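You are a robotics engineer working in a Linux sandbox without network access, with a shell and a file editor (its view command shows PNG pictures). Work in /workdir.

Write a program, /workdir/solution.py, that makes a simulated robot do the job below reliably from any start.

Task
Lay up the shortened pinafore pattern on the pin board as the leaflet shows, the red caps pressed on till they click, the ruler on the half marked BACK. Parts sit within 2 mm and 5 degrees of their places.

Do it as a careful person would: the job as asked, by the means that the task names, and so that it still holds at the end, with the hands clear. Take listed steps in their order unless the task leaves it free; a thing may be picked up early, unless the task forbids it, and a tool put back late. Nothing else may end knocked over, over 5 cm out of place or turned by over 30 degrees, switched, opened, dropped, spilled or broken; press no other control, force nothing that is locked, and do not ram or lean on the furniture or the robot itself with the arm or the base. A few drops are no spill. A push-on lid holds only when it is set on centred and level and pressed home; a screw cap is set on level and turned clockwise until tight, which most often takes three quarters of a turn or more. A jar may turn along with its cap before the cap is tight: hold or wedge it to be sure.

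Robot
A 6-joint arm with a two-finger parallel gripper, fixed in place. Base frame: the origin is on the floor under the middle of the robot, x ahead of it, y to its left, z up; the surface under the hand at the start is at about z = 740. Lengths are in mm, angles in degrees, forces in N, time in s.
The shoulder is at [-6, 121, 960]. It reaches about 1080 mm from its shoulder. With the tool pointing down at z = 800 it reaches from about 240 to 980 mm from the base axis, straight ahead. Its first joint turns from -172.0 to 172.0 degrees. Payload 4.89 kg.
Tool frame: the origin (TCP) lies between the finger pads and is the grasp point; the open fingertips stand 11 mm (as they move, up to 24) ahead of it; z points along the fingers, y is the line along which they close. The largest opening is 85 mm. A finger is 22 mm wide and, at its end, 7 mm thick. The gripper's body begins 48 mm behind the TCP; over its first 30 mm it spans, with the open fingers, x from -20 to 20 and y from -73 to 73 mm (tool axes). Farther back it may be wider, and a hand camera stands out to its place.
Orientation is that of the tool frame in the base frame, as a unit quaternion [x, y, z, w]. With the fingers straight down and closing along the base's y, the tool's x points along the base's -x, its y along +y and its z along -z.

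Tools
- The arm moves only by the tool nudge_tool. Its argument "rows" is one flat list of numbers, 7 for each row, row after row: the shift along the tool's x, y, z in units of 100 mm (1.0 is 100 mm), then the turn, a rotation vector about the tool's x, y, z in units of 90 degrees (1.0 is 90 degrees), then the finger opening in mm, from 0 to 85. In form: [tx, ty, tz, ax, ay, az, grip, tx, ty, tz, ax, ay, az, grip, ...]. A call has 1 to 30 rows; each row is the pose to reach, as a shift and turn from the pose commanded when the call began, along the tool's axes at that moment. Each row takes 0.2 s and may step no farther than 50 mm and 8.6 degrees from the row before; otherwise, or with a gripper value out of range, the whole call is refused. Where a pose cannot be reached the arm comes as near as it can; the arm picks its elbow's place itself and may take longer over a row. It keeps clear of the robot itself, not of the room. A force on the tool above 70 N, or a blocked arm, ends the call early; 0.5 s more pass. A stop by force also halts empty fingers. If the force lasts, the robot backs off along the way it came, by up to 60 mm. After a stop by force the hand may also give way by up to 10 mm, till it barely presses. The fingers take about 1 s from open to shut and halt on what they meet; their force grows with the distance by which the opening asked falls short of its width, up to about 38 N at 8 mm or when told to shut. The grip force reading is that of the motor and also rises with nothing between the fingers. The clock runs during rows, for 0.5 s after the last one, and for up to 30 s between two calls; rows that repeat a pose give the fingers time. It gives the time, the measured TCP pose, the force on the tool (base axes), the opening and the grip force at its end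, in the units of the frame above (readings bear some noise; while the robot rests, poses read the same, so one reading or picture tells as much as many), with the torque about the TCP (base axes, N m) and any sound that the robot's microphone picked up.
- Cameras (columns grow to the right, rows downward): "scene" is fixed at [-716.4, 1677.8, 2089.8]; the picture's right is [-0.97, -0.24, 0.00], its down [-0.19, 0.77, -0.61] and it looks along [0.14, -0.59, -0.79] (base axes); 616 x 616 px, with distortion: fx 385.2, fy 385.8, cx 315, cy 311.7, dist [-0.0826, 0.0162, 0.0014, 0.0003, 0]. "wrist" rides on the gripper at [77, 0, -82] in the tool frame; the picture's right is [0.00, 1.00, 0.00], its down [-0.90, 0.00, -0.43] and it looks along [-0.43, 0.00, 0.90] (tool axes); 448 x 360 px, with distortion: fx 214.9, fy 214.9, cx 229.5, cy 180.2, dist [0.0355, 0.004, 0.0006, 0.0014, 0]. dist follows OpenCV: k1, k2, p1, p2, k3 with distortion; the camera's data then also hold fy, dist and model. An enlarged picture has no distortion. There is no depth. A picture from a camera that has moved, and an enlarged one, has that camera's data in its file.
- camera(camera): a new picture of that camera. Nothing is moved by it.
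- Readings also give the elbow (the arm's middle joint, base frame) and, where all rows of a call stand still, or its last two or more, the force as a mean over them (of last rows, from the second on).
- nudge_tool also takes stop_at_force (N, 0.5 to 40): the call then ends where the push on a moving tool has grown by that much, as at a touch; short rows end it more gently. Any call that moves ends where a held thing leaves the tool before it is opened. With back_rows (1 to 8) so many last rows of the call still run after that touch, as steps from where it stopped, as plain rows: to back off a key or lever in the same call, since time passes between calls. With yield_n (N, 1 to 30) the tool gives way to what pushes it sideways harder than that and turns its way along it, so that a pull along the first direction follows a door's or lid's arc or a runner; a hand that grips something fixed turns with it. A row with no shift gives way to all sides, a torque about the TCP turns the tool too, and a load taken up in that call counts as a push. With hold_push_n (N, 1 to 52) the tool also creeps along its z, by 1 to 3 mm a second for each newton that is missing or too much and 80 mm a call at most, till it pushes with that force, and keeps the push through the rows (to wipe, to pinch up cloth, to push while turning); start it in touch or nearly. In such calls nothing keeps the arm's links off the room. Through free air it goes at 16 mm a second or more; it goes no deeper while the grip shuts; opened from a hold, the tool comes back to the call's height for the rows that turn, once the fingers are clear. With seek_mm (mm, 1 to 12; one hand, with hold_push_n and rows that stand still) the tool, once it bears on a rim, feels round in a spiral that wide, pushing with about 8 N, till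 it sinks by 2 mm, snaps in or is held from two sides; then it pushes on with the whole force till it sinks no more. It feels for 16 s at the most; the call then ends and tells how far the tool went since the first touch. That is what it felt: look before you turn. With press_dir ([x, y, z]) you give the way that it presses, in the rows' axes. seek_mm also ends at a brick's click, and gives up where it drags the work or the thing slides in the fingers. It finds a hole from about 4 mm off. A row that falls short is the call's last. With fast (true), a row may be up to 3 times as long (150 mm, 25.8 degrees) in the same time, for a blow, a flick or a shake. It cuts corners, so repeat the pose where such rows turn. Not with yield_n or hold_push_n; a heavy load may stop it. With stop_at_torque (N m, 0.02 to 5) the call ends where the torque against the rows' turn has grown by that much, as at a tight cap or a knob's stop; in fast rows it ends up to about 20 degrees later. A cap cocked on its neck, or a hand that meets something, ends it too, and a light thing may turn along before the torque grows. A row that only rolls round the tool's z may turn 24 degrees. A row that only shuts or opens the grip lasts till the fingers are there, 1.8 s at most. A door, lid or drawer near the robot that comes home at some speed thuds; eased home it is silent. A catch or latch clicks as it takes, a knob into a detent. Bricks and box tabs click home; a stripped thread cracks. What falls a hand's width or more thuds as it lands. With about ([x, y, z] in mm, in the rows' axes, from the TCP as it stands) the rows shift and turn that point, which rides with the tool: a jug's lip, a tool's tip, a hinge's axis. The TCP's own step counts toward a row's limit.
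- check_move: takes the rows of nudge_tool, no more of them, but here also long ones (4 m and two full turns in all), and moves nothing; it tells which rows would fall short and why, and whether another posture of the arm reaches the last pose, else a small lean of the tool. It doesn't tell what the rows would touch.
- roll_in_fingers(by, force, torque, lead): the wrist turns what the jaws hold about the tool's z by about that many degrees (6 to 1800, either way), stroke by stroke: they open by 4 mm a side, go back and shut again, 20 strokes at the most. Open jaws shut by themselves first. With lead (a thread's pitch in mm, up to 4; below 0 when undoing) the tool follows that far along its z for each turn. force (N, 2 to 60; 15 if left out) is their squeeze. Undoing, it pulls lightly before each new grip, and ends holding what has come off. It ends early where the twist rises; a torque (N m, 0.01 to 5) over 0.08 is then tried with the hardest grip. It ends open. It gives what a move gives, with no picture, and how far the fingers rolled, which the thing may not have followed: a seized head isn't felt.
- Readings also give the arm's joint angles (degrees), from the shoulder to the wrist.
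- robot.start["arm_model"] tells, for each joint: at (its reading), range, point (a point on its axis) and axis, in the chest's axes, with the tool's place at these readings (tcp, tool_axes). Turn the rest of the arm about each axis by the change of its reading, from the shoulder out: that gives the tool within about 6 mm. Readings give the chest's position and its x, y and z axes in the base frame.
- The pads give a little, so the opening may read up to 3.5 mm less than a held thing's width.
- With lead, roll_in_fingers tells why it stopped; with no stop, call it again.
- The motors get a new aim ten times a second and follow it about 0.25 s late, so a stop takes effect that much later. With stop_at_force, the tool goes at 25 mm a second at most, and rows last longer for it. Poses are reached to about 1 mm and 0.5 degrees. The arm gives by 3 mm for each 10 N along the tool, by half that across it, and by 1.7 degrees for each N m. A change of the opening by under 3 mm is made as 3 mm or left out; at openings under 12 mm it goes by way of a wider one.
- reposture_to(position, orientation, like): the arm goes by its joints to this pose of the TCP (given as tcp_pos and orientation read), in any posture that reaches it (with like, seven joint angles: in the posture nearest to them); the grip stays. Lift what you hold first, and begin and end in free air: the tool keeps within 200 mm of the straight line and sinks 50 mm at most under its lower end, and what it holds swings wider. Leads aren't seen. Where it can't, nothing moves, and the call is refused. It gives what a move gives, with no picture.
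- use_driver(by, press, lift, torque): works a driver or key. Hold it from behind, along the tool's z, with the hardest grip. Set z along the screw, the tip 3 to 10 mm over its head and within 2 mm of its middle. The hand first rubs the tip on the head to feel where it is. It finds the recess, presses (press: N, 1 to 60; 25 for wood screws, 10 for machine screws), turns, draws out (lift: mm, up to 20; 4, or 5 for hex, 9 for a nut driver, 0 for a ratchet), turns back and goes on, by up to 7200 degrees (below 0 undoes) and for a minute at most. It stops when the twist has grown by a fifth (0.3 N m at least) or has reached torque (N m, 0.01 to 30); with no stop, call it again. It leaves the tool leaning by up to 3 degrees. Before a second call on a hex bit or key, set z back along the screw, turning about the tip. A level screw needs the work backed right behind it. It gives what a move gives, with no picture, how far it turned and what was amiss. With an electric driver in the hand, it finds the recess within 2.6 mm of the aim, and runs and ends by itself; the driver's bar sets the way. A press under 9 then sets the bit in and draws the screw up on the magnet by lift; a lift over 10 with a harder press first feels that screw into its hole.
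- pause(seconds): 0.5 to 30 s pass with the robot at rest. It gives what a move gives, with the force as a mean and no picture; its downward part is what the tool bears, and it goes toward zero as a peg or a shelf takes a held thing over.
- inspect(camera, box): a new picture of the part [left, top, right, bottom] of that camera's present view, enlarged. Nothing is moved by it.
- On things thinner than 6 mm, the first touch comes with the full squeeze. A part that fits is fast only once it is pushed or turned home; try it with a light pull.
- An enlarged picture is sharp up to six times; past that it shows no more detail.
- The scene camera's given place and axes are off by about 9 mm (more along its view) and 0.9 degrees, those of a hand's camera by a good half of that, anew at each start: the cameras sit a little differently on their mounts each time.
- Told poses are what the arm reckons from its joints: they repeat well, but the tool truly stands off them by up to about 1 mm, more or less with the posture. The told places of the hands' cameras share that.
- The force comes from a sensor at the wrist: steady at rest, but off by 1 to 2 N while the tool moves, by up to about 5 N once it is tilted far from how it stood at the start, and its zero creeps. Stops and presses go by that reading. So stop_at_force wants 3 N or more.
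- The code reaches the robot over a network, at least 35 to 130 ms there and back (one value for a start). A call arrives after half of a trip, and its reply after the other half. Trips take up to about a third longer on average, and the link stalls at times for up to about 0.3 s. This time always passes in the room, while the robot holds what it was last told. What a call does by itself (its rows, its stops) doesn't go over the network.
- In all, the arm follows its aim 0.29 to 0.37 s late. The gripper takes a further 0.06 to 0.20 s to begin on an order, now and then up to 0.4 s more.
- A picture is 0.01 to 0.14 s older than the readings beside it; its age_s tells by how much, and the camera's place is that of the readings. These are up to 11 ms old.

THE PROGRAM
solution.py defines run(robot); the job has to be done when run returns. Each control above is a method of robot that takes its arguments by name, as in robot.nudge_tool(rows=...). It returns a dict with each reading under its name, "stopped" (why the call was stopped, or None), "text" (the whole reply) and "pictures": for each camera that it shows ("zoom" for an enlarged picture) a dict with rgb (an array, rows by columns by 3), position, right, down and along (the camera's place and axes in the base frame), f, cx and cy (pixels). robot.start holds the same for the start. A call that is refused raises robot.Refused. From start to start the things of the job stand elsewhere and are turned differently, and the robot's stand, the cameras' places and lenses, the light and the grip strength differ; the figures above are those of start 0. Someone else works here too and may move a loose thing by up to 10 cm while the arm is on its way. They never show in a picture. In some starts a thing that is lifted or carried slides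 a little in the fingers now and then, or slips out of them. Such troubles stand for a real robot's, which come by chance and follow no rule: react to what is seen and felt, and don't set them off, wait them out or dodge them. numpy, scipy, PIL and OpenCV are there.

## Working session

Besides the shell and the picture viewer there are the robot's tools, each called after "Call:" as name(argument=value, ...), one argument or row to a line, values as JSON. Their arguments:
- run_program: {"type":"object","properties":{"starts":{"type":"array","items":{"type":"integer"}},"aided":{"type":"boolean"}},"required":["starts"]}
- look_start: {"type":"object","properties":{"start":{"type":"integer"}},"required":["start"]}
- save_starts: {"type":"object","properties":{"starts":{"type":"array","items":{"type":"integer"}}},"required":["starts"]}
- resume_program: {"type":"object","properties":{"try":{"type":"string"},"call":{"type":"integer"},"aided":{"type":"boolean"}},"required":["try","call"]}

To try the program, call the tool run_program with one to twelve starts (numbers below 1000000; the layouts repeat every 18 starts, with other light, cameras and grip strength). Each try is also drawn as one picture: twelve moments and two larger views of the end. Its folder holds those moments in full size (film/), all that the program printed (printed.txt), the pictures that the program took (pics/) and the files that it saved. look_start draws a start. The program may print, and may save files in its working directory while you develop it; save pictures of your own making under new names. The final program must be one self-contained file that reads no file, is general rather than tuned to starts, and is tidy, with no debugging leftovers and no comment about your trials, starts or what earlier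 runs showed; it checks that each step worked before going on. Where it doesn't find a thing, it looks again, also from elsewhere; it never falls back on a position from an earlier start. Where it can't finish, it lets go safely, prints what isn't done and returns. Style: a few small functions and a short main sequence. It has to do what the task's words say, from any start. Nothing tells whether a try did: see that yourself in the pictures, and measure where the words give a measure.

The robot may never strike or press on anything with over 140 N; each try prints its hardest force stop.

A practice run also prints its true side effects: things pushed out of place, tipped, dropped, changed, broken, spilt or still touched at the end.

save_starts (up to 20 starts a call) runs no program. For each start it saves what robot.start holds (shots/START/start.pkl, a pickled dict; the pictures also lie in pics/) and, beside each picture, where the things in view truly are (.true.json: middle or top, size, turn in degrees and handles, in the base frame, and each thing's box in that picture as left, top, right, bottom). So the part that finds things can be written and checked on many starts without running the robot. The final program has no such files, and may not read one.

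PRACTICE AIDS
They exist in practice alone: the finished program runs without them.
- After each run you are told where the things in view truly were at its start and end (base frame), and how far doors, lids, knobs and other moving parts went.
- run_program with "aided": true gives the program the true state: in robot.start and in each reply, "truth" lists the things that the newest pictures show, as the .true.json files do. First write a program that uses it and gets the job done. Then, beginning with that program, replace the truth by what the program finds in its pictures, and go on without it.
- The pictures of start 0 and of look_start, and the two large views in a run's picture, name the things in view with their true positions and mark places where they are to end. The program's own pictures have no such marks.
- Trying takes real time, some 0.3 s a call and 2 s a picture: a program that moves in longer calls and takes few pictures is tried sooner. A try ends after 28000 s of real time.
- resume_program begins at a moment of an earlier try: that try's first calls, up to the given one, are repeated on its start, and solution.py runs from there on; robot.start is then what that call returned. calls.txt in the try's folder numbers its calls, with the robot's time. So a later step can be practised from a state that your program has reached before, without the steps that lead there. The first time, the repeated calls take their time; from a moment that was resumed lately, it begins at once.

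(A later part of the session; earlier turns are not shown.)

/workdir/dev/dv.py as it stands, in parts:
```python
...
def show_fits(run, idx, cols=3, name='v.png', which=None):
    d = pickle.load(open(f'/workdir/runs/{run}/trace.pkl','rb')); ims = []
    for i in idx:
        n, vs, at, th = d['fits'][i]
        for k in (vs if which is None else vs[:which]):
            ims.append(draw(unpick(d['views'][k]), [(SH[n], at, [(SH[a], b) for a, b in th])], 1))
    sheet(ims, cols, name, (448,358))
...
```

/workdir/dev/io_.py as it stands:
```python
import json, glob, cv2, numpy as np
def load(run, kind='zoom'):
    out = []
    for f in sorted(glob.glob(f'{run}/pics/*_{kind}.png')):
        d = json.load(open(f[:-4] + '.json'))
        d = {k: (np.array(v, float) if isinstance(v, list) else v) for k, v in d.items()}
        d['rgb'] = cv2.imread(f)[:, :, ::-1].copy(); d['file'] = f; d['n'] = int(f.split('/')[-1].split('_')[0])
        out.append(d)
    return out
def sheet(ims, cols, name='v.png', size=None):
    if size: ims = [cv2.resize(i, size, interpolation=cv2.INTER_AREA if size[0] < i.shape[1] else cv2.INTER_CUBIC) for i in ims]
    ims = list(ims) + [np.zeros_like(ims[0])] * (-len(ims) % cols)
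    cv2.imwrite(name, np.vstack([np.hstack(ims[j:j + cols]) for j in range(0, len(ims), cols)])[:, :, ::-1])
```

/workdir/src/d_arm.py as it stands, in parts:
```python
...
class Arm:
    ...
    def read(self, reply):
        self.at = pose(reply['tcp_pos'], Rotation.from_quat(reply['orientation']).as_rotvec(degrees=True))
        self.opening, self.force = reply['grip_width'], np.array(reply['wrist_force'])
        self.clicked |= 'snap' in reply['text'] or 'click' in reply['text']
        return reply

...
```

Call:
run_program(
  starts=[132,135,136,137,138,143,127,130,131,140,142,134],
  aided=false,
)

```text
start 132: the program ran to its end; ended at 959 s after 646 calls; force stops 0; side effects: none; picture: runs/025_start132/film.png
truly, at the start (base frame, mm): pin board middle [645.0, 260.0, 767.0], turned -90.0 degrees; back bodice template middle [711.0, 28.0, 760.0], turned -94.0 degrees; back skirt template middle [434.0, -69.0, 756.0], turned 103.0 degrees; back side strip middle [703.0, -46.0, 760.0], turned -112.0 degrees; front bodice template middle [711.0, 492.0, 760.0], turned -86.0 degrees; front skirt template middle [553.0, 507.0, 760.0], turned -93.0 degrees; front side strip middle [752.0, 629.0, 760.0], turned 143.0 degrees; joining bar middle [397.0, 565.0, 744.0], turned 169.0 degrees; seam ruler middle [705.0, -108.0, 760.0], turned -90.0 degrees; press cap middle [578.0, -219.0, 749.0], turned -37.0 degrees; press cap middle [556.0, 33.0, 758.0], turned 156.0 degrees; pattern work board middle [635.0, 260.0, 744.0], turned -90.0 degrees
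truly, at the end (base frame, mm): pin board middle [645.0, 260.0, 767.0], turned -90.0 degrees; back bodice template middle [693.0, 219.0, 774.0], turned -90.0 degrees; back skirt template middle [585.0, 199.0, 774.0], turned -90.0 degrees; back side strip middle [633.0, 158.0, 774.0], turned -90.0 degrees; joining bar middle [627.0, 240.0, 770.0], turned 90.0 degrees; front bodice template middle [693.0, 301.0, 774.0], turned -90.0 degrees; front skirt template middle [585.0, 321.0, 774.0], turned -90.0 degrees; front side strip middle [633.0, 361.0, 774.0], turned -90.0 degrees; joining bar middle [626.0, 279.0, 770.0], turned 90.0 degrees; seam ruler middle [625.0, 180.0, 777.0], turned -68.0 degrees; press cap middle [645.0, 240.0, 783.0], turned 14.0 degrees; press cap middle [609.0, 280.0, 783.0], turned -177.0 degrees; press cap middle [645.0, 280.0, 783.0], turned -97.0 degrees; press cap middle [609.0, 240.0, 783.0], turned 56.0 degrees; pattern work board middle [635.0, 260.0, 744.0], turned -90.0 degrees; pattern leaflet middle [915.0, 260.0, 873.0], turned -90.0 degrees
Trying again: the back bodice is no longer where it was.
The pattern is laid up.

start 135: the program ran to its end; ended at 1040 s after 737 calls; force stops 0; side effects: none; picture: runs/025_start135/film.png
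truly, at the start (base frame, mm): pin board middle [695.0, 260.0, 767.0], turned -90.0 degrees; back bodice template middle [761.0, 28.0, 760.0], turned -94.0 degrees; back skirt template middle [569.0, -5.0, 760.0], turned -80.0 degrees; back side strip middle [753.0, -45.0, 760.0], turned -112.0 degrees; joining bar middle [453.0, -160.0, 744.0], turned 66.0 degrees; front bodice template middle [761.0, 493.0, 760.0], turned -86.0 degrees; front skirt template middle [602.0, 507.0, 760.0], turned -93.0 degrees; front side strip middle [753.0, 566.0, 760.0], turned -68.0 degrees; joining bar middle [506.0, 516.0, 749.0], turned 97.0 degrees; seam ruler middle [756.0, -147.0, 758.0], turned 83.0 degrees; press cap middle [461.0, 54.0, 749.0], turned 128.0 degrees; press cap middle [580.0, -136.0, 758.0], turned -162.0 degrees
truly, at the end (base frame, mm): pin board middle [695.0, 260.0, 767.0], turned -90.0 degrees; back bodice template middle [743.0, 219.0, 774.0], turned -90.0 degrees; back skirt template middle [635.0, 199.0, 774.0], turned -90.0 degrees; back side strip middle [683.0, 158.0, 774.0], turned -90.0 degrees; joining bar middle [678.0, 280.0, 770.0], turned -90.0 degrees; front bodice template middle [744.0, 301.0, 774.0], turned -90.0 degrees; front skirt template middle [635.0, 321.0, 774.0], turned -90.0 degrees; front side strip middle [683.0, 362.0, 774.0], turned -90.0 degrees; joining bar middle [677.0, 240.0, 770.0], turned 90.0 degrees; seam ruler middle [676.0, 182.0, 777.0], turned 112.0 degrees; press cap middle [659.0, 280.0, 783.0], turned 157.0 degrees; press cap middle [659.0, 240.0, 783.0], turned -76.0 degrees; press cap middle [695.0, 280.0, 783.0], turned 22.0 degrees; press cap middle [695.0, 240.0, 783.0], turned -174.0 degrees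; pattern work board middle [685.0, 260.0, 744.0], turned -90.0 degrees; pattern leaflet middle [960.0, 246.0, 873.0], turned -90.0 degrees
truly, parts that move: brown carton left bottom flap turns from 90 (shut) to 0 (open) degrees: 0 at the start, 0 to 0 on the way, 0 at the end; brown carton front bottom flap turns from 90 (shut) to 0 (open) degrees: 0 at the start, 0 to 0 on the way, 0 at the end; brown carton back bottom flap turns from 90 (shut) to 0 (open) degrees: 0 at the start, 0 to 0 on the way, 0 at the end
Trying again: the back bodice cap slipped out of the fingers.
Trying again: the back skirt cap does not go down on its pins.
The pattern is laid up.

start 136: the program ran to its end; ended at 1050 s after 712 calls; force stops 0; side effects: none; picture: runs/025_start136/film.png
truly, at the start (base frame, mm): pin board middle [645.0, 310.0, 767.0], turned -90.0 degrees; back bodice template middle [711.0, 78.0, 760.0], turned -94.0 degrees; back skirt template middle [505.0, 50.0, 760.0], turned 143.0 degrees; back side strip middle [703.0, 4.0, 760.0], turned -112.0 degrees; joining bar middle [567.0, -172.0, 744.0], turned -145.0 degrees; front bodice template middle [711.0, 542.0, 760.0], turned -86.0 degrees; front skirt template middle [553.0, 557.0, 760.0], turned -93.0 degrees; front side strip middle [670.0, 718.0, 759.0], turned -7.0 degrees; joining bar middle [458.0, 757.0, 744.0], turned -4.0 degrees; seam ruler middle [705.0, -58.0, 760.0], turned -90.0 degrees; press cap middle [464.0, -53.0, 749.0], turned -117.0 degrees; press cap middle [451.0, -107.0, 749.0], turned 59.0 degrees; pattern work board middle [635.0, 310.0, 744.0], turned -90.0 degrees
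truly, at the end (base frame, mm): pin board middle [645.0, 310.0, 767.0], turned -90.0 degrees; back bodice template middle [693.0, 269.0, 774.0], turned -90.0 degrees; back skirt template middle [584.0, 249.0, 774.0], turned -90.0 degrees; back side strip middle [633.0, 208.0, 774.0], turned -90.0 degrees; joining bar middle [628.0, 330.0, 770.0], turned -90.0 degrees; front bodice template middle [694.0, 350.0, 774.0], turned -90.0 degrees; front skirt template middle [585.0, 370.0, 774.0], turned -90.0 degrees; front side strip middle [633.0, 411.0, 774.0], turned -90.0 degrees; joining bar middle [627.0, 290.0, 770.0], turned 90.0 degrees; seam ruler middle [626.0, 232.0, 777.0], turned -68.0 degrees; press cap middle [609.0, 330.0, 783.0], turned -84.0 degrees; press cap middle [645.0, 330.0, 783.0], turned 103.0 degrees; press cap middle [645.0, 290.0, 783.0], turned -143.0 degrees; press cap middle [609.0, 290.0, 783.0], turned 94.0 degrees; pattern work board middle [635.0, 310.0, 744.0], turned -90.0 degrees; pattern leaflet middle [909.0, 324.0, 873.0], turned -90.0 degrees
Trying again: the seam ruler slipped out of the fingers.
The pattern is laid up.

start 137: the program ran to its end; ended at 969 s after 658 calls; force stops 0; side effects: none; picture: runs/025_start137/film.png
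truly, at the start (base frame, mm): pin board middle [645.0, 410.0, 767.0], turned -90.0 degrees; back bodice template middle [711.0, 178.0, 760.0], turned -94.0 degrees; back skirt template middle [553.0, 163.0, 760.0], turned -87.0 degrees; back side strip middle [703.0, 105.0, 760.0], turned -112.0 degrees; joining bar middle [420.0, 158.0, 744.0], turned 103.0 degrees; front bodice template middle [710.0, 643.0, 760.0], turned -86.0 degrees; front skirt template middle [519.0, 680.0, 760.0], turned -93.0 degrees; front side strip middle [781.0, 781.0, 760.0], turned -149.0 degrees; joining bar middle [406.0, 839.0, 744.0], turned 37.0 degrees; seam ruler middle [705.0, 42.0, 760.0], turned -90.0 degrees; press cap middle [359.0, 169.0, 749.0], turned 81.0 degrees; press cap middle [391.0, 665.0, 749.0], turned -102.0 degrees
truly, at the end (base frame, mm): pin board middle [645.0, 410.0, 767.0], turned -90.0 degrees; back bodice template middle [693.0, 370.0, 774.0], turned -90.0 degrees; back skirt template middle [584.0, 349.0, 774.0], turned -90.0 degrees; back side strip middle [632.0, 308.0, 774.0], turned -90.0 degrees; joining bar middle [627.0, 390.0, 770.0], turned -90.0 degrees; front bodice template middle [693.0, 451.0, 774.0], turned -90.0 degrees; front skirt template middle [585.0, 471.0, 774.0], turned -90.0 degrees; front side strip middle [633.0, 512.0, 774.0], turned -90.0 degrees; joining bar middle [627.0, 430.0, 770.0], turned 90.0 degrees; seam ruler middle [625.0, 331.0, 777.0], turned -68.0 degrees; press cap middle [645.0, 390.0, 783.0], turned -92.0 degrees; press cap middle [645.0, 430.0, 783.0], turned 103.0 degrees; press cap middle [609.0, 430.0, 783.0], turned -128.0 degrees; press cap middle [609.0, 390.0, 783.0], turned 50.0 degrees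; pattern work board middle [635.0, 410.0, 744.0], turned -90.0 degrees; pattern leaflet middle [909.0, 417.0, 873.0], turned -90.0 degrees
Trying again: the back bodice is no longer where it was.
The pattern is laid up.

start 138: the program ran to its end; ended at 1293 s after 871 calls; force stops 0; side effects: none; picture: runs/025_start138/film.png
truly, at the start (base frame, mm): pin board middle [645.0, 410.0, 767.0], turned -90.0 degrees; back bodice template middle [711.0, 178.0, 760.0], turned -94.0 degrees; back skirt template middle [470.0, 181.0, 760.0], turned -175.0 degrees; back side strip middle [703.0, 105.0, 760.0], turned -112.0 degrees; front bodice template middle [710.0, 643.0, 760.0], turned -86.0 degrees; front skirt template middle [541.0, 649.0, 760.0], turned -168.0 degrees; front side strip middle [703.0, 716.0, 760.0], turned -68.0 degrees; joining bar middle [394.0, 806.0, 744.0], turned 144.0 degrees; seam ruler middle [705.0, 42.0, 760.0], turned -90.0 degrees; press cap middle [566.0, 157.0, 758.0], turned 172.0 degrees; press cap middle [566.0, 121.0, 758.0], turned -156.0 degrees; press cap middle [375.0, 647.0, 749.0], turned 53.0 degrees; press cap middle [655.0, 820.0, 749.0], turned -154.0 degrees; pattern work board middle [635.0, 410.0, 744.0], turned -90.0 degrees
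truly, at the end (base frame, mm): pin board middle [645.0, 410.0, 767.0], turned -90.0 degrees; back bodice template middle [694.0, 369.0, 774.0], turned -90.0 degrees; back skirt template middle [585.0, 350.0, 774.0], turned -90.0 degrees; back side strip middle [633.0, 308.0, 774.0], turned -90.0 degrees; joining bar middle [628.0, 430.0, 770.0], turned -90.0 degrees; front bodice template middle [694.0, 452.0, 774.0], turned -90.0 degrees; front skirt template middle [585.0, 471.0, 774.0], turned -90.0 degrees; front side strip middle [633.0, 511.0, 774.0], turned -90.0 degrees; joining bar middle [628.0, 390.0, 770.0], turned 90.0 degrees; seam ruler middle [626.0, 332.0, 777.0], turned -68.0 degrees; press cap middle [645.0, 390.0, 783.0], turned -161.0 degrees; press cap middle [609.0, 430.0, 783.0], turned -125.0 degrees; press cap middle [645.0, 430.0, 783.0], turned 16.0 degrees; press cap middle [609.0, 390.0, 783.0], turned 95.0 degrees; pattern work board middle [635.0, 410.0, 744.0], turned -90.0 degrees; pattern leaflet middle [916.0, 485.0, 873.0], turned -90.0 degrees
truly, parts that move: brown carton left bottom flap turns from 90 (shut) to 0 (open) degrees: 0 at the start, 0 to 0 on the way, 0 at the end; brown carton back bottom flap turns from 90 (shut) to 0 (open) degrees: 0 at the start, 0 to 0 on the way, 0 at the end; brown carton front bottom flap turns from 90 (shut) to 0 (open) degrees: 0 at the start, 0 to 0 on the way, 0 at the end
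Trying again: the fingers did not get hold of the front side strip.
Trying again: the front skirt cap does not go down on its pins.
Trying again: the front skirt cap does not go down on its pins.
The pattern is laid up.

start 143: the program ran to its end; ended at 859 s after 583 calls; force stops 0; side effects: none; picture: runs/025_start143/film.png
truly, at the start (base frame, mm): pin board middle [645.0, 360.0, 767.0], turned -90.0 degrees; back bodice template middle [711.0, 128.0, 760.0], turned -94.0 degrees; back skirt template middle [393.0, 104.0, 751.0], turned 178.0 degrees; back side strip middle [703.0, 54.0, 760.0], turned -112.0 degrees; joining bar middle [429.0, -42.0, 744.0], turned 11.0 degrees; front bodice template middle [711.0, 592.0, 760.0], turned -86.0 degrees; front skirt template middle [424.0, 576.0, 755.0], turned 70.0 degrees; front side strip middle [736.0, 702.0, 760.0], turned -91.0 degrees; joining bar middle [529.0, 639.0, 753.0], turned 160.0 degrees; seam ruler middle [705.0, -8.0, 760.0], turned -90.0 degrees; press cap middle [512.0, -82.0, 749.0], turned -133.0 degrees; press cap middle [573.0, 149.0, 758.0], turned -131.0 degrees; pattern work board middle [635.0, 360.0, 744.0], turned -90.0 degrees
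truly, at the end (base frame, mm): pin board middle [645.0, 360.0, 767.0], turned -90.0 degrees; back bodice template middle [693.0, 319.0, 774.0], turned -90.0 degrees; back skirt template middle [584.0, 299.0, 774.0], turned -90.0 degrees; back side strip middle [633.0, 258.0, 774.0], turned -90.0 degrees; joining bar middle [628.0, 379.0, 770.0], turned 90.0 degrees; front bodice template middle [694.0, 401.0, 774.0], turned -90.0 degrees; front skirt template middle [585.0, 421.0, 774.0], turned -90.0 degrees; front side strip middle [632.0, 461.0, 774.0], turned -91.0 degrees; joining bar middle [628.0, 340.0, 770.0], turned -89.0 degrees; seam ruler middle [626.0, 281.0, 777.0], turned -68.0 degrees; press cap middle [609.0, 380.0, 783.0], turned -74.0 degrees; press cap middle [645.0, 340.0, 783.0], turned -117.0 degrees; press cap middle [645.0, 380.0, 783.0], turned 81.0 degrees; press cap middle [609.0, 340.0, 783.0], turned -32.0 degrees; pattern work board middle [635.0, 360.0, 744.0], turned -90.0 degrees; pattern leaflet middle [914.0, 287.0, 873.0], turned -90.0 degrees
The pattern is laid up.

start 127: the program ran to its end; ended at 954 s after 662 calls; force stops 0; side effects: none; picture: runs/025_start127/film.png
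truly, at the start (base frame, mm): pin board middle [695.0, 310.0, 767.0], turned -90.0 degrees; back bodice template middle [761.0, 78.0, 760.0], turned -94.0 degrees; back skirt template middle [462.0, -124.0, 751.0], turned 135.0 degrees; back side strip middle [753.0, 5.0, 760.0], turned -112.0 degrees; joining bar middle [527.0, 70.0, 753.0], turned 160.0 degrees; front bodice template middle [761.0, 543.0, 760.0], turned -86.0 degrees; front skirt template middle [541.0, 552.0, 760.0], turned -2.0 degrees; front side strip middle [764.0, 687.0, 760.0], turned 22.0 degrees; joining bar middle [610.0, 722.0, 750.0], turned -134.0 degrees; seam ruler middle [755.0, -58.0, 760.0], turned -90.0 degrees; press cap middle [620.0, -99.0, 748.0], turned -173.0 degrees; press cap middle [512.0, 11.0, 749.0], turned 113.0 degrees
truly, at the end (base frame, mm): pin board middle [695.0, 310.0, 767.0], turned -90.0 degrees; back bodice template middle [743.0, 269.0, 774.0], turned -90.0 degrees; back skirt template middle [634.0, 249.0, 774.0], turned -90.0 degrees; back side strip middle [683.0, 208.0, 774.0], turned -90.0 degrees; joining bar middle [677.0, 330.0, 770.0], turned -91.0 degrees; front bodice template middle [743.0, 351.0, 774.0], turned -90.0 degrees; front skirt template middle [634.0, 371.0, 774.0], turned -90.0 degrees; front side strip middle [682.0, 411.0, 774.0], turned -90.0 degrees; joining bar middle [677.0, 290.0, 770.0], turned -90.0 degrees; seam ruler middle [675.0, 231.0, 777.0], turned -68.0 degrees; press cap middle [695.0, 290.0, 783.0], turned -72.0 degrees; press cap middle [695.0, 330.0, 783.0], turned 129.0 degrees; press cap middle [659.0, 330.0, 783.0], turned -7.0 degrees; press cap middle [659.0, 290.0, 783.0], turned -87.0 degrees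; pattern work board middle [685.0, 310.0, 744.0], turned -90.0 degrees; pattern leaflet middle [965.0, 310.0, 873.0], turned -90.0 degrees
The pattern is laid up.

start 130: the program ran to its end; ended at 1090 s after 734 calls; force stops 0; side effects: none; picture: runs/025_start130/film.png
truly, at the start (base frame, mm): pin board middle [645.0, 410.0, 767.0], turned -90.0 degrees; back bodice template middle [711.0, 178.0, 760.0], turned -94.0 degrees; back skirt template middle [568.0, -83.0, 751.0], turned 18.0 degrees; back side strip middle [703.0, 105.0, 760.0], turned -112.0 degrees; joining bar middle [534.0, 50.0, 753.0], turned 31.0 degrees; front bodice template middle [710.0, 643.0, 760.0], turned -86.0 degrees; front skirt template middle [552.0, 657.0, 760.0], turned -93.0 degrees; front side strip middle [723.0, 805.0, 760.0], turned -108.0 degrees; joining bar middle [368.0, 664.0, 744.0], turned -17.0 degrees; seam ruler middle [705.0, 42.0, 760.0], turned -90.0 degrees; press cap middle [423.0, 61.0, 749.0], turned -153.0 degrees; press cap middle [455.0, 136.0, 748.0], turned -85.0 degrees; pattern work board middle [635.0, 410.0, 744.0], turned -90.0 degrees
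truly, at the end (base frame, mm): pin board middle [645.0, 410.0, 767.0], turned -90.0 degrees; back bodice template middle [693.0, 369.0, 774.0], turned -90.0 degrees; back skirt template middle [584.0, 349.0, 774.0], turned -90.0 degrees; back side strip middle [633.0, 308.0, 774.0], turned -90.0 degrees; joining bar middle [627.0, 390.0, 770.0], turned 90.0 degrees; front bodice template middle [693.0, 451.0, 774.0], turned -90.0 degrees; front skirt template middle [584.0, 471.0, 774.0], turned -90.0 degrees; front side strip middle [633.0, 511.0, 774.0], turned -90.0 degrees; joining bar middle [627.0, 430.0, 770.0], turned 90.0 degrees; seam ruler middle [626.0, 331.0, 777.0], turned -68.0 degrees; press cap middle [609.0, 430.0, 783.0], turned -114.0 degrees; press cap middle [645.0, 390.0, 783.0], turned 5.0 degrees; press cap middle [645.0, 430.0, 783.0], turned 180.0 degrees; press cap middle [609.0, 390.0, 783.0], turned -101.0 degrees; pattern work board middle [635.0, 410.0, 744.0], turned -90.0 degrees; pattern leaflet middle [915.0, 410.0, 873.0], turned -90.0 degrees
Trying again: the seam ruler slipped out of the fingers.
The pattern is laid up.

start 131: the program ran to its end; ended at 1052 s after 689 calls; force stops 0; side effects: none; picture: runs/025_start131/film.png
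truly, at the start (base frame, mm): pin board middle [745.0, 310.0, 767.0], turned -90.0 degrees; back bodice template middle [811.0, 78.0, 760.0], turned -94.0 degrees; back skirt template middle [481.0, 85.0, 751.0], turned -87.0 degrees; back side strip middle [803.0, 4.0, 760.0], turned -112.0 degrees; joining bar middle [660.0, 48.0, 753.0], turned -172.0 degrees; front bodice template middle [811.0, 542.0, 760.0], turned -86.0 degrees; front skirt template middle [653.0, 557.0, 760.0], turned -93.0 degrees; front side strip middle [851.0, 690.0, 760.0], turned 127.0 degrees; joining bar middle [570.0, 721.0, 749.0], turned -97.0 degrees; seam ruler middle [805.0, -58.0, 760.0], turned -90.0 degrees; press cap middle [674.0, -108.0, 748.0], turned -14.0 degrees; press cap middle [628.0, -104.0, 748.0], turned 179.0 degrees; pattern work board middle [735.0, 310.0, 744.0], turned -90.0 degrees
truly, at the end (base frame, mm): pin board middle [745.0, 310.0, 767.0], turned -90.0 degrees; back bodice template middle [794.0, 269.0, 774.0], turned -90.0 degrees; back skirt template middle [685.0, 249.0, 774.0], turned -90.0 degrees; back side strip middle [733.0, 208.0, 774.0], turned -90.0 degrees; joining bar middle [727.0, 330.0, 770.0], turned -90.0 degrees; front bodice template middle [793.0, 351.0, 774.0], turned -90.0 degrees; front skirt template middle [685.0, 372.0, 774.0], turned -90.0 degrees; front side strip middle [733.0, 412.0, 774.0], turned -90.0 degrees; joining bar middle [727.0, 290.0, 770.0], turned -90.0 degrees; seam ruler middle [725.0, 231.0, 777.0], turned -68.0 degrees; press cap middle [745.0, 290.0, 783.0], turned -40.0 degrees; press cap middle [709.0, 330.0, 783.0], turned -145.0 degrees; press cap middle [745.0, 330.0, 783.0], turned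 -8.0 degrees; press cap middle [709.0, 290.0, 783.0], turned -130.0 degrees; pattern work board middle [735.0, 310.0, 744.0], turned -90.0 degrees; pattern leaflet middle [1008.0, 316.0, 873.0], turned -90.0 degrees
The pattern is laid up.

start 140: the program ran to its end; ended at 1145 s after 786 calls; force stops 0; side effects: none; picture: runs/025_start140/film.png
truly, at the start (base frame, mm): pin board middle [631.0, 312.0, 767.0], turned -92.0 degrees; back bodice template middle [687.0, 77.0, 760.0], turned -96.0 degrees; back skirt template middle [366.0, 76.0, 751.0], turned -89.0 degrees; back side strip middle [677.0, 5.0, 760.0], turned -114.0 degrees; front bodice template middle [707.0, 542.0, 760.0], turned -88.0 degrees; front skirt template middle [453.0, 551.0, 757.0], turned -90.0 degrees; front side strip middle [695.0, 702.0, 760.0], turned 18.0 degrees; joining bar middle [346.0, 598.0, 744.0], turned -32.0 degrees; seam ruler middle [676.0, -58.0, 760.0], turned -92.0 degrees; press cap middle [549.0, 728.0, 748.0], turned 171.0 degrees; press cap middle [594.0, 607.0, 758.0], turned 172.0 degrees; pattern work board middle [621.0, 313.0, 744.0], turned -92.0 degrees
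truly, at the end (base frame, mm): pin board middle [631.0, 312.0, 767.0], turned -92.0 degrees; back bodice template middle [678.0, 270.0, 774.0], turned -93.0 degrees; back skirt template middle [568.0, 253.0, 774.0], turned -92.0 degrees; back side strip middle [616.0, 212.0, 774.0], turned -92.0 degrees; joining bar middle [614.0, 333.0, 770.0], turned -93.0 degrees; front bodice template middle [681.0, 351.0, 774.0], turned -92.0 degrees; front skirt template middle [573.0, 375.0, 774.0], turned -92.0 degrees; front side strip middle [623.0, 414.0, 774.0], turned -92.0 degrees; joining bar middle [612.0, 293.0, 770.0], turned -93.0 degrees; seam ruler middle [608.0, 235.0, 777.0], turned -71.0 degrees; press cap middle [631.0, 292.0, 783.0], turned -103.0 degrees; press cap middle [632.0, 332.0, 783.0], turned -177.0 degrees; press cap middle [596.0, 334.0, 783.0], turned 94.0 degrees; press cap middle [595.0, 294.0, 783.0], turned 146.0 degrees; pattern work board middle [621.0, 313.0, 744.0], turned -92.0 degrees; pattern leaflet middle [915.0, 310.0, 873.0], turned -90.0 degrees
truly, parts that move: brown carton left bottom flap turns from 90 (shut) to 0 (open) degrees: 0 at the start, 0 to 0 on the way, 0 at the end; brown carton front bottom flap turns from 90 (shut) to 0 (open) degrees: 0 at the start, 0 to 0 on the way, 0 at the end; brown carton back bottom flap turns from 90 (shut) to 0 (open) degrees: 0 at the start, 0 to 0 on the way, 0 at the end
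Trying again: the front skirt is no longer where it was.
Trying again: the seam ruler slipped out of the fingers.
The pattern is laid up.

start 142: the program ran to its end; ended at 956 s after 653 calls; force stops 0; side effects: none; picture: runs/025_start142/film.png
truly, at the start (base frame, mm): pin board middle [645.0, 410.0, 767.0], turned -90.0 degrees; back bodice template middle [711.0, 178.0, 760.0], turned -94.0 degrees; back skirt template middle [553.0, 163.0, 760.0], turned -87.0 degrees; back side strip middle [703.0, 105.0, 760.0], turned -112.0 degrees; joining bar middle [525.0, -76.0, 744.0], turned -75.0 degrees; front bodice template middle [710.0, 643.0, 760.0], turned -86.0 degrees; front skirt template middle [552.0, 657.0, 760.0], turned -93.0 degrees; front side strip middle [703.0, 716.0, 760.0], turned -68.0 degrees; joining bar middle [325.0, 698.0, 744.0], turned -172.0 degrees; seam ruler middle [705.0, 42.0, 760.0], turned -90.0 degrees; press cap middle [336.0, 202.0, 749.0], turned -21.0 degrees; press cap middle [448.0, 45.0, 749.0], turned -17.0 degrees; pattern work board middle [635.0, 410.0, 744.0], turned -90.0 degrees
truly, at the end (base frame, mm): pin board middle [645.0, 410.0, 767.0], turned -90.0 degrees; back bodice template middle [694.0, 370.0, 774.0], turned -90.0 degrees; back skirt template middle [585.0, 349.0, 774.0], turned -90.0 degrees; back side strip middle [633.0, 308.0, 774.0], turned -90.0 degrees; joining bar middle [627.0, 430.0, 770.0], turned 90.0 degrees; front bodice template middle [693.0, 451.0, 774.0], turned -90.0 degrees; front skirt template middle [585.0, 471.0, 774.0], turned -90.0 degrees; front side strip middle [633.0, 512.0, 774.0], turned -90.0 degrees; joining bar middle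 [627.0, 390.0, 770.0], turned 90.0 degrees; seam ruler middle [626.0, 331.0, 777.0], turned -68.0 degrees; press cap middle [645.0, 430.0, 783.0], turned -1.0 degrees; press cap middle [609.0, 430.0, 783.0], turned -39.0 degrees; press cap middle [645.0, 390.0, 783.0], turned -158.0 degrees; press cap middle [609.0, 390.0, 783.0], turned 156.0 degrees; pattern work board middle [635.0, 410.0, 744.0], turned -90.0 degrees; pattern leaflet middle [915.0, 410.0, 873.0], turned -90.0 degrees
The pattern is laid up.

start 134: the program ran to its end; ended at 936 s after 647 calls; force stops 0; side effects: none; picture: runs/025_start134/film.png
truly, at the start (base frame, mm): pin board middle [645.0, 310.0, 767.0], turned -90.0 degrees; back bodice template middle [711.0, 78.0, 760.0], turned -94.0 degrees; back skirt template middle [429.0, 68.0, 756.0], turned -43.0 degrees; back side strip middle [703.0, 4.0, 760.0], turned -112.0 degrees; front bodice template middle [711.0, 542.0, 760.0], turned -86.0 degrees; front skirt template middle [553.0, 557.0, 760.0], turned -93.0 degrees; front side strip middle [696.0, 694.0, 760.0], turned -26.0 degrees; joining bar middle [405.0, 698.0, 744.0], turned -170.0 degrees; press cap middle [573.0, 656.0, 758.0], turned 56.0 degrees
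truly, at the end (base frame, mm): pin board middle [645.0, 310.0, 767.0], turned -90.0 degrees; back bodice template middle [693.0, 269.0, 774.0], turned -90.0 degrees; back skirt template middle [584.0, 249.0, 774.0], turned -90.0 degrees; back side strip middle [634.0, 208.0, 774.0], turned -90.0 degrees; joining bar middle [628.0, 329.0, 770.0], turned 90.0 degrees; front bodice template middle [694.0, 351.0, 774.0], turned -90.0 degrees; front skirt template middle [585.0, 371.0, 774.0], turned -90.0 degrees; front side strip middle [633.0, 412.0, 774.0], turned -90.0 degrees; joining bar middle [628.0, 290.0, 770.0], turned -90.0 degrees; seam ruler middle [626.0, 231.0, 777.0], turned -68.0 degrees; press cap middle [609.0, 330.0, 783.0], turned -83.0 degrees; press cap middle [645.0, 330.0, 783.0], turned 58.0 degrees; press cap middle [645.0, 290.0, 783.0], turned 60.0 degrees; press cap middle [609.0, 290.0, 783.0], turned 22.0 degrees; pattern work board middle [635.0, 310.0, 744.0], turned -90.0 degrees; pattern leaflet middle [915.0, 310.0, 873.0], turned -90.0 degrees
The pattern is laid up.
```

```bash
cd /workdir; awk '/== front skirt cap/{p=1} /== back bodice cap/{p=0} p' runs/025_start138/trace.txt | grep -v "settle\|feel 6\|grip" | cut -c1-165 | head -64
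```

```text
[533] == front skirt cap
[540]    fit#64 front skirt cap views [126, 127] share 1.00 at [565.88 121.56 748.84] tilt 0.5 vs start [ 0.04 -0.38 -2.67 -0.13 -0.53 -0.87]
[540]   pick front skirt cap at [565.8 121.6 749.2] tilt 0 lean 0 w 16.0/28.0 tooltilt 0 j6 2 st 407 -> [609. 431. 774.]
[546]    feel 5: short 0.1 d [-0.07  0.01  0.08] [-0.23  0.01 -0.01] F [-0.1  0.4  0.5]
[555]    fit#65 front skirt cap views [129] share 1.00 at [608.12 430.75 808.03] tilt 3.3 vs start [-0.49  0.55 -0.29 -0.38 -3.39 -0.68]
[557]    board#66 share 0.79 [645.03 410.69 749.9  -90.02]
[560]    feel 5: short 0.9 d [-0.18 -0.25  0.8 ] [0.01 0.14 0.21] F [0.  0.3 0.6]
[561]    feel 5: short 4.6 d [-0.48 -0.35  4.6 ] [0.01 0.14 0.21] F [-0.7  0.   1.7]
[568]    fit#67 front skirt cap views [131] share 1.00 at [608.82 430.74 808.03] tilt 0.9 vs start [ 0.28 -0.17 -0.08  0.07 -1.01  0.48]
[570]    board#68 share 0.76 [645.24 410.45 749.72 -90.01]
[573]    feel 5: short 0.5 d [ 0.24  0.43 -0.06] [ 0.17  0.25 -0.27] F [-0.2  0.5  0.4]
[574]    feel 5: short 4.9 d [-0.46 -0.17  4.84] [ 0.17  0.25 -0.27] F [-1.1 -0.5  1.2]
[579]    fit#69 front skirt cap views [133] share 1.00 at [608.48 430.25 808.54] tilt 0.5 vs start [ 0.06  0.05 -0.02  0.17 -0.31  0.16]
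[581]    board#70 share 0.77 [645.19 410.55 749.84 -89.95]
[583]    feel 5: short 0.6 d [-0.36 -0.5   0.1 ] [ 0.06 -0.16 -0.15] F [0.  0.4 0.2]
[584]    feel 5: short 6.7 d [-0.26 -0.3   6.7 ] [ 0.06 -0.16 -0.15] F [-0.3  0.   2.5]
[585] TROUBLE in put_on_pins the front skirt cap does not go down on its pins
[586]   set_down [374. 440. 740.] tilt 0
[589]    feel 4: short 8.0 d [-0.57 -0.25  7.99] [-0.07 -0.03  0.07] F [0.  0.4 0.6]
[599]    fit#71 pin board views [135, 136] share 0.39 at [644.49 410.23 749.82] tilt 0.0 vs start [ 0.32 -0.7  -0.03 -0.01 -0.   -0.01]
[599]   follow_board [644.49 410.23 749.82   0.     0.   -89.96]
[605]    board#72 share 0.91 [645.29 410.87 749.6  -90.04]
[605]    fit#73 front skirt cap views [137, 138] share 0.31 at [607.63 432.21 774.18] tilt 3.0 vs start [-1.32 -1.28  0.07 -2.95  0.14 -0.17]
[605]   in place front skirt cap False [-1.32 -1.28  0.07 -2.95  0.14 -0.17]
[611]    fit#74 front skirt cap views [139, 140] share 0.95 at [373.79 439.8  739.57] tilt 0.4 vs start [-0.05 -0.11 -1.46 -0.35 -0.1   6.57]
[611]   pick front skirt cap at [373.7 439.8 740.2] tilt 0 lean 0 w 16.0/28.0 tooltilt 0 j6 -7 st 426 -> [609. 431. 774.]
[618]    feel 5: short 0.5 d [ 0.2   0.48 -0.12] [ 0.15 -0.06 -0.25] F [0.1 0.6 0.2]
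[626]    fit#75 front skirt cap views [142] share 0.93 at [606.69 431.03 804.53] tilt 2.5 vs start [-1.62  1.1  -4.1  -2.49 -0.96  2.13]
[628]    board#76 share 0.79 [645.08 410.72 749.88 -90.04]
[632]    fit#77 front skirt cap views [144] share 0.89 at [609.98 430.69 808.77] tilt 2.2 vs start [ 0.33 -0.31 -0.15 -0.57 -2.01  1.21]
[634]    board#78 share 0.78 [645.18 410.74 749.76 -90.03]
[636]    feel 5: short 0.5 d [ 0.47 -0.21  0.03] [-0.03 -0.2   0.05] F [-0.3  0.8  0.1]
[637]    feel 5: short 6.1 d [-0.93 -0.31  6.03] [-0.08  0.02  0.05] F [-1.7 -0.3  0.4]
[643]    fit#79 front skirt cap views [146] share 0.88 at [608.67 430.39 808.48] tilt 0.5 vs start [ 0.05 -0.16 -0.01 -0.31 -0.44  1.46]
[645]    board#80 share 0.78 [645.18 410.63 749.71 -89.95]
[649]    feel 5: short 0.6 d [-0.56  0.26  0.11] [-0.17 -0.02 -0.09] F [-0.1  0.6  0.2]
[650]    feel 5: short 6.0 d [-1.06 -0.24  5.91] [-0.17 -0.02 -0.09] F [-1.   0.6  1.8]
[655]    fit#81 front skirt cap views [148] share 0.98 at [608.92 430.65 808.39] tilt 2.3 vs start [-0.09  0.03 -0.13  0.87 -2.22  0.7 ]
[657]    board#82 share 0.81 [645.04 410.64 749.78 -90.02]
[660]    feel 5: short 0.8 d [0.46 0.55 0.43] [ 0.01  0.14 -0.04] F [-0.4  0.7  0.3]
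[661]    feel 5: short 7.1 d [-0.54 -0.35  7.03] [-0.17  0.45 -0.03] F [-3.4 -0.4 -0.2]
[662] TROUBLE in put_on_pins the front skirt cap does not go down on its pins
[663]   set_down [374. 440. 740.] tilt 0
[666]    feel 4: short 7.3 d [ 0.24 -0.09  7.28] [ 0.05 -0.3   0.3 ] F [0.3 1.  0.6]
[676]    fit#83 pin board views [150, 151] share 0.45 at [644.52 410.42 749.76] tilt 0.0 vs start [ 0.22 -0.52 -0.02 -0.01 -0.01  0.13]
[676]   follow_board [644.52 410.42 749.76   0.     0.   -89.89]
[682]    board#84 share 0.94 [645.17 410.8  749.5  -90.17]
[682]    fit#85 front skirt cap views [152, 153] share 0.34 at [607.35 432.31 773.83] tilt 3.4 vs start [-1.39 -1.47 -0.17 -3.35 -0.23 -0.26]
[682]   in place front skirt cap False [-1.39 -1.47 -0.17 -3.35 -0.23 -0.26]
[688]    fit#86 front skirt cap views [154, 155] share 0.97 at [375.22 440.63 739.79] tilt 0.3 vs start [-0.03  0.03 -1.8   0.26  0.17  3.37]
[688]   pick front skirt cap at [375.2 440.5 740.2] tilt 0 lean 0 w 16.0/28.0 tooltilt 0 j6 -0 st 428 -> [609. 431. 774.]
[694]    feel 5: short 0.7 d [ 0.38 -0.52  0.38] [0.07 0.15 0.02] F [-0.3  0.8  0.2]
[701]    fit#87 front skirt cap views [157] share 1.00 at [608.9  430.97 808.14] tilt 2.1 vs start [ 0.06  0.36 -0.18 -0.03 -1.99 -0.06]
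[703]    board#88 share 0.78 [645.08 410.62 749.93 -90.02]
[707]    feel 5: short 0.7 d [ 0.55 -0.18 -0.37] [-0.11  0.48  0.1 ] F [-0.5  0.8  0.3]
[708]    feel 5: short 2.9 d [0.45 0.22 2.83] [-0.11  0.48  0.1 ] F [0.3 0.7 1.6]
[717]    board#89 share 0.96 [645.13 410.81 749.78 -90.18]
[717]    fit#90 front skirt cap views [159, 160] share 0.98 at [608.99 430.52 774.81] tilt 0.5 vs start [ 0.4   0.2   0.53  0.49 -0.1   0.06]
[717]   in place front skirt cap True [ 0.4   0.2   0.53  0.49 -0.1   0.06]
[717]   press False
[722]    feel 30: short 3.0 d [-0.09  0.48  2.92] [-0.33 -0.11  0.29] F [-1.1  0.3  6.6]
[723]    reply:  | heard: snap
[723]    feel 30: short 4.9 d [-0.49  0.78  4.82] [-0.18 -0.18  0.29] F [-3.1  1.8 10.8]
```

```bash
cd /workdir && awk '/== back skirt cap/{p=1} /== seam/{p=0} p' runs/025_start135/trace.txt | grep -v "settle\|feel 6\|grip" | cut -c1-165 | head -40
```

```text
[524] == back skirt cap
[570] survey [('seam ruler', [759.0, -145.0]), ('cap', [672.0, 167.0]), ('cap', [711.0, 252.0]), ('cap', [712.0, 285.0])]
[576]    fit#59 back skirt cap views [126, 127] share 0.97 at [671.85 162.65 765.82] tilt 0.8 vs start [ 0.22 -0.05 -1.76 -0.13 -0.77 -2.91]
[576]   pick back skirt cap at [672.  163.  763.5] tilt 0 lean 0 w 16.0/28.0 tooltilt 0 j6 22 st 519 -> [660. 240. 775.]
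[581]    feel 5: short 0.5 d [-0.49  0.17  0.12] [-0.13 -0.09  0.12] F [-0.4  0.2  0.5]
[588]    fit#60 back skirt cap views [129] share 0.98 at [661.78 240.62 809.99] tilt 1.7 vs start [ 2.   -0.08  0.2  -0.29  1.81 -0.31]
[590]    board#61 share 0.84 [695.74 260.25 750.24 -90.02]
[594]    fit#62 back skirt cap views [131] share 1.00 at [659.31 239.89 809.1 ] tilt 1.0 vs start [ 0.08  0.11  0.13  0.14  1.01 -0.7 ]
[596]    board#63 share 0.76 [695.7  260.21 750.45 -90.02]
[600]    feel 5: short 0.6 d [ 0.17 -0.36  0.42] [-0.25  0.13  0.34] F [-0.5 -0.3  0.2]
[601]    feel 5: short 10.3 d [ 0.17 -0.36 10.32] [-0.25  0.13  0.34] F [-0.8 -0.2  1.5]
[606]    fit#64 back skirt cap views [133] share 1.00 at [658.95 239.75 808.9 ] tilt 0.3 vs start [-0.5  -0.07 -0.03 -0.29 -0.05  0.03]
[608]    board#65 share 0.85 [695.69 260.27 750.29 -90.  ]
[610]    feel 5: short 0.7 d [-0.35  0.33 -0.55] [-0.29  0.16  0.  ] F [-0.6  0.1  0.1]
[611]    feel 5: short 9.7 d [0.15 0.43 9.65] [-0.14 -0.05 -0.22] F [0.1 0.  0.7]
[618]    fit#66 back skirt cap views [135] share 1.00 at [659.39 239.26 809.49] tilt 0.5 vs start [ 0.2  -0.09  0.05 -0.06  0.44 -0.15]
[620]    board#67 share 0.84 [695.75 260.05 750.51 -89.99]
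[624]    feel 5: short 0.6 d [-0.6   0.15 -0.05] [ 0.07 -0.05  0.2 ] F [-0.7  0.1  0.6]
[625]    feel 5: short 10.3 d [-0.5   0.25 10.25] [ 0.07 -0.05  0.2 ] F [-0.4  0.   1.3]
[626] TROUBLE in put_on_pins the back skirt cap does not go down on its pins
[627]   set_down [615.  19. 749.] tilt 0
[630]    feel 4: short 1.9 d [ 0.07 -0.23  1.88] [0.13 0.1  0.14] F [-0.1  0.2  0.8]
[640]    fit#68 pin board views [137, 138] share 0.49 at [694.48 260.6  750.48] tilt 0.0 vs start [-0.56 -1.28 -0.03 -0.01 -0.    0.02]
[640]   follow_board [694.48 260.6  750.48   0.     0.   -89.97]
[646]    board#69 share 0.96 [696.05 260.16 750.21 -90.02]
[646]    fit#70 back skirt cap views [139, 140] share 0.18 at [659.88 239.62 773.55] tilt 0.3 vs start [ 0.55  0.23 -1.15  0.02 -0.25  0.01]
[646]   in place back skirt cap False [ 0.55  0.23 -1.15  0.02 -0.25  0.01]
[652]    fit#71 back skirt cap views [141, 142] share 1.00 at [612.63  18.98 749.16] tilt 0.3 vs start [ 0.15 -0.22 -2.4  -0.09 -0.25  4.66]
[652]   pick back skirt cap at [612.6  19.  749.5] tilt 0 lean 0 w 16.0/28.0 tooltilt 0 j6 6 st 440 -> [660. 240. 775.]
[660]    feel 5: short 0.7 d [-0.37  0.51  0.32] [-0.06  0.36 -0.03] F [-1.  0.  0.]
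[668]    fit#72 back skirt cap views [144] share 1.00 at [660.11 240.54 808.91] tilt 2.1 vs start [ 0.15  0.09 -0.17 -0.15 -1.93  0.63]
[670]    board#73 share 0.84 [695.96 259.87 750.49 -90.01]
[674]    feel 5: short 0.5 d [-0.16  0.44  0.11] [-0.17  0.15  0.03] F [-0.6  0.6  0.5]
[675]    feel 5: short 2.3 d [-0.06 -0.06  2.31] [-0.02 -0.06  0.03] F [-0.2  0.5  4.7]
[684]    board#74 share 0.93 [695.95 260.43 750.13 -90.01]
[684]    fit#75 back skirt cap views [146, 147] share 0.95 at [659.6  240.07 775.42] tilt 0.9 vs start [ 0.37  0.06  0.78  0.71 -0.62 -0.18]
[684]   in place back skirt cap True [ 0.37  0.06  0.78  0.71 -0.62 -0.18]
[684]   press False
[688]    feel 30: short 2.5 d [0.25 0.26 2.47] [-0.07 -0.25  0.16] F [-1.3  0.1  7.3]
[689]    reply:  | heard: snap
```

```bash
cd /workdir && python - <<'E'
exec(open('dev/dv.py').read())
show_fits('025_start138',[65,69,75,87],cols=4)
E
grep -h -A1 set_down runs/02[135]_start*/trace.txt | grep "feel 4" | awk '{printf "%s ",$5}'
```

```text
3.1 1.6 2.3 2.6 2.4 2.3 2.5 6.4 2.2 3.2 3.1 3.2 2.7 2.6 3.0 3.9 7.1 1.5 2.3 2.5 2.7 3.3 3.6 3.9 4.4 2.5 2.2 3.7 4.8 3.4 3.0 2.5 2.0 3.1 1.9 4.3 6.8 4.0 6.8 3.4 2.8 2.5 4.3 4.0 2.7 4.0 4.0 6.6 2.2 4.3 3.5 4.3 3.6 4.4 2.1 6.8 4.0 6.3 1.9 3.1 2.2 3.9 3.7 3.3 1.9 6.2 8.0 7.3 4.1 4.3 2.2 3.0 3.4 4.3 
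```

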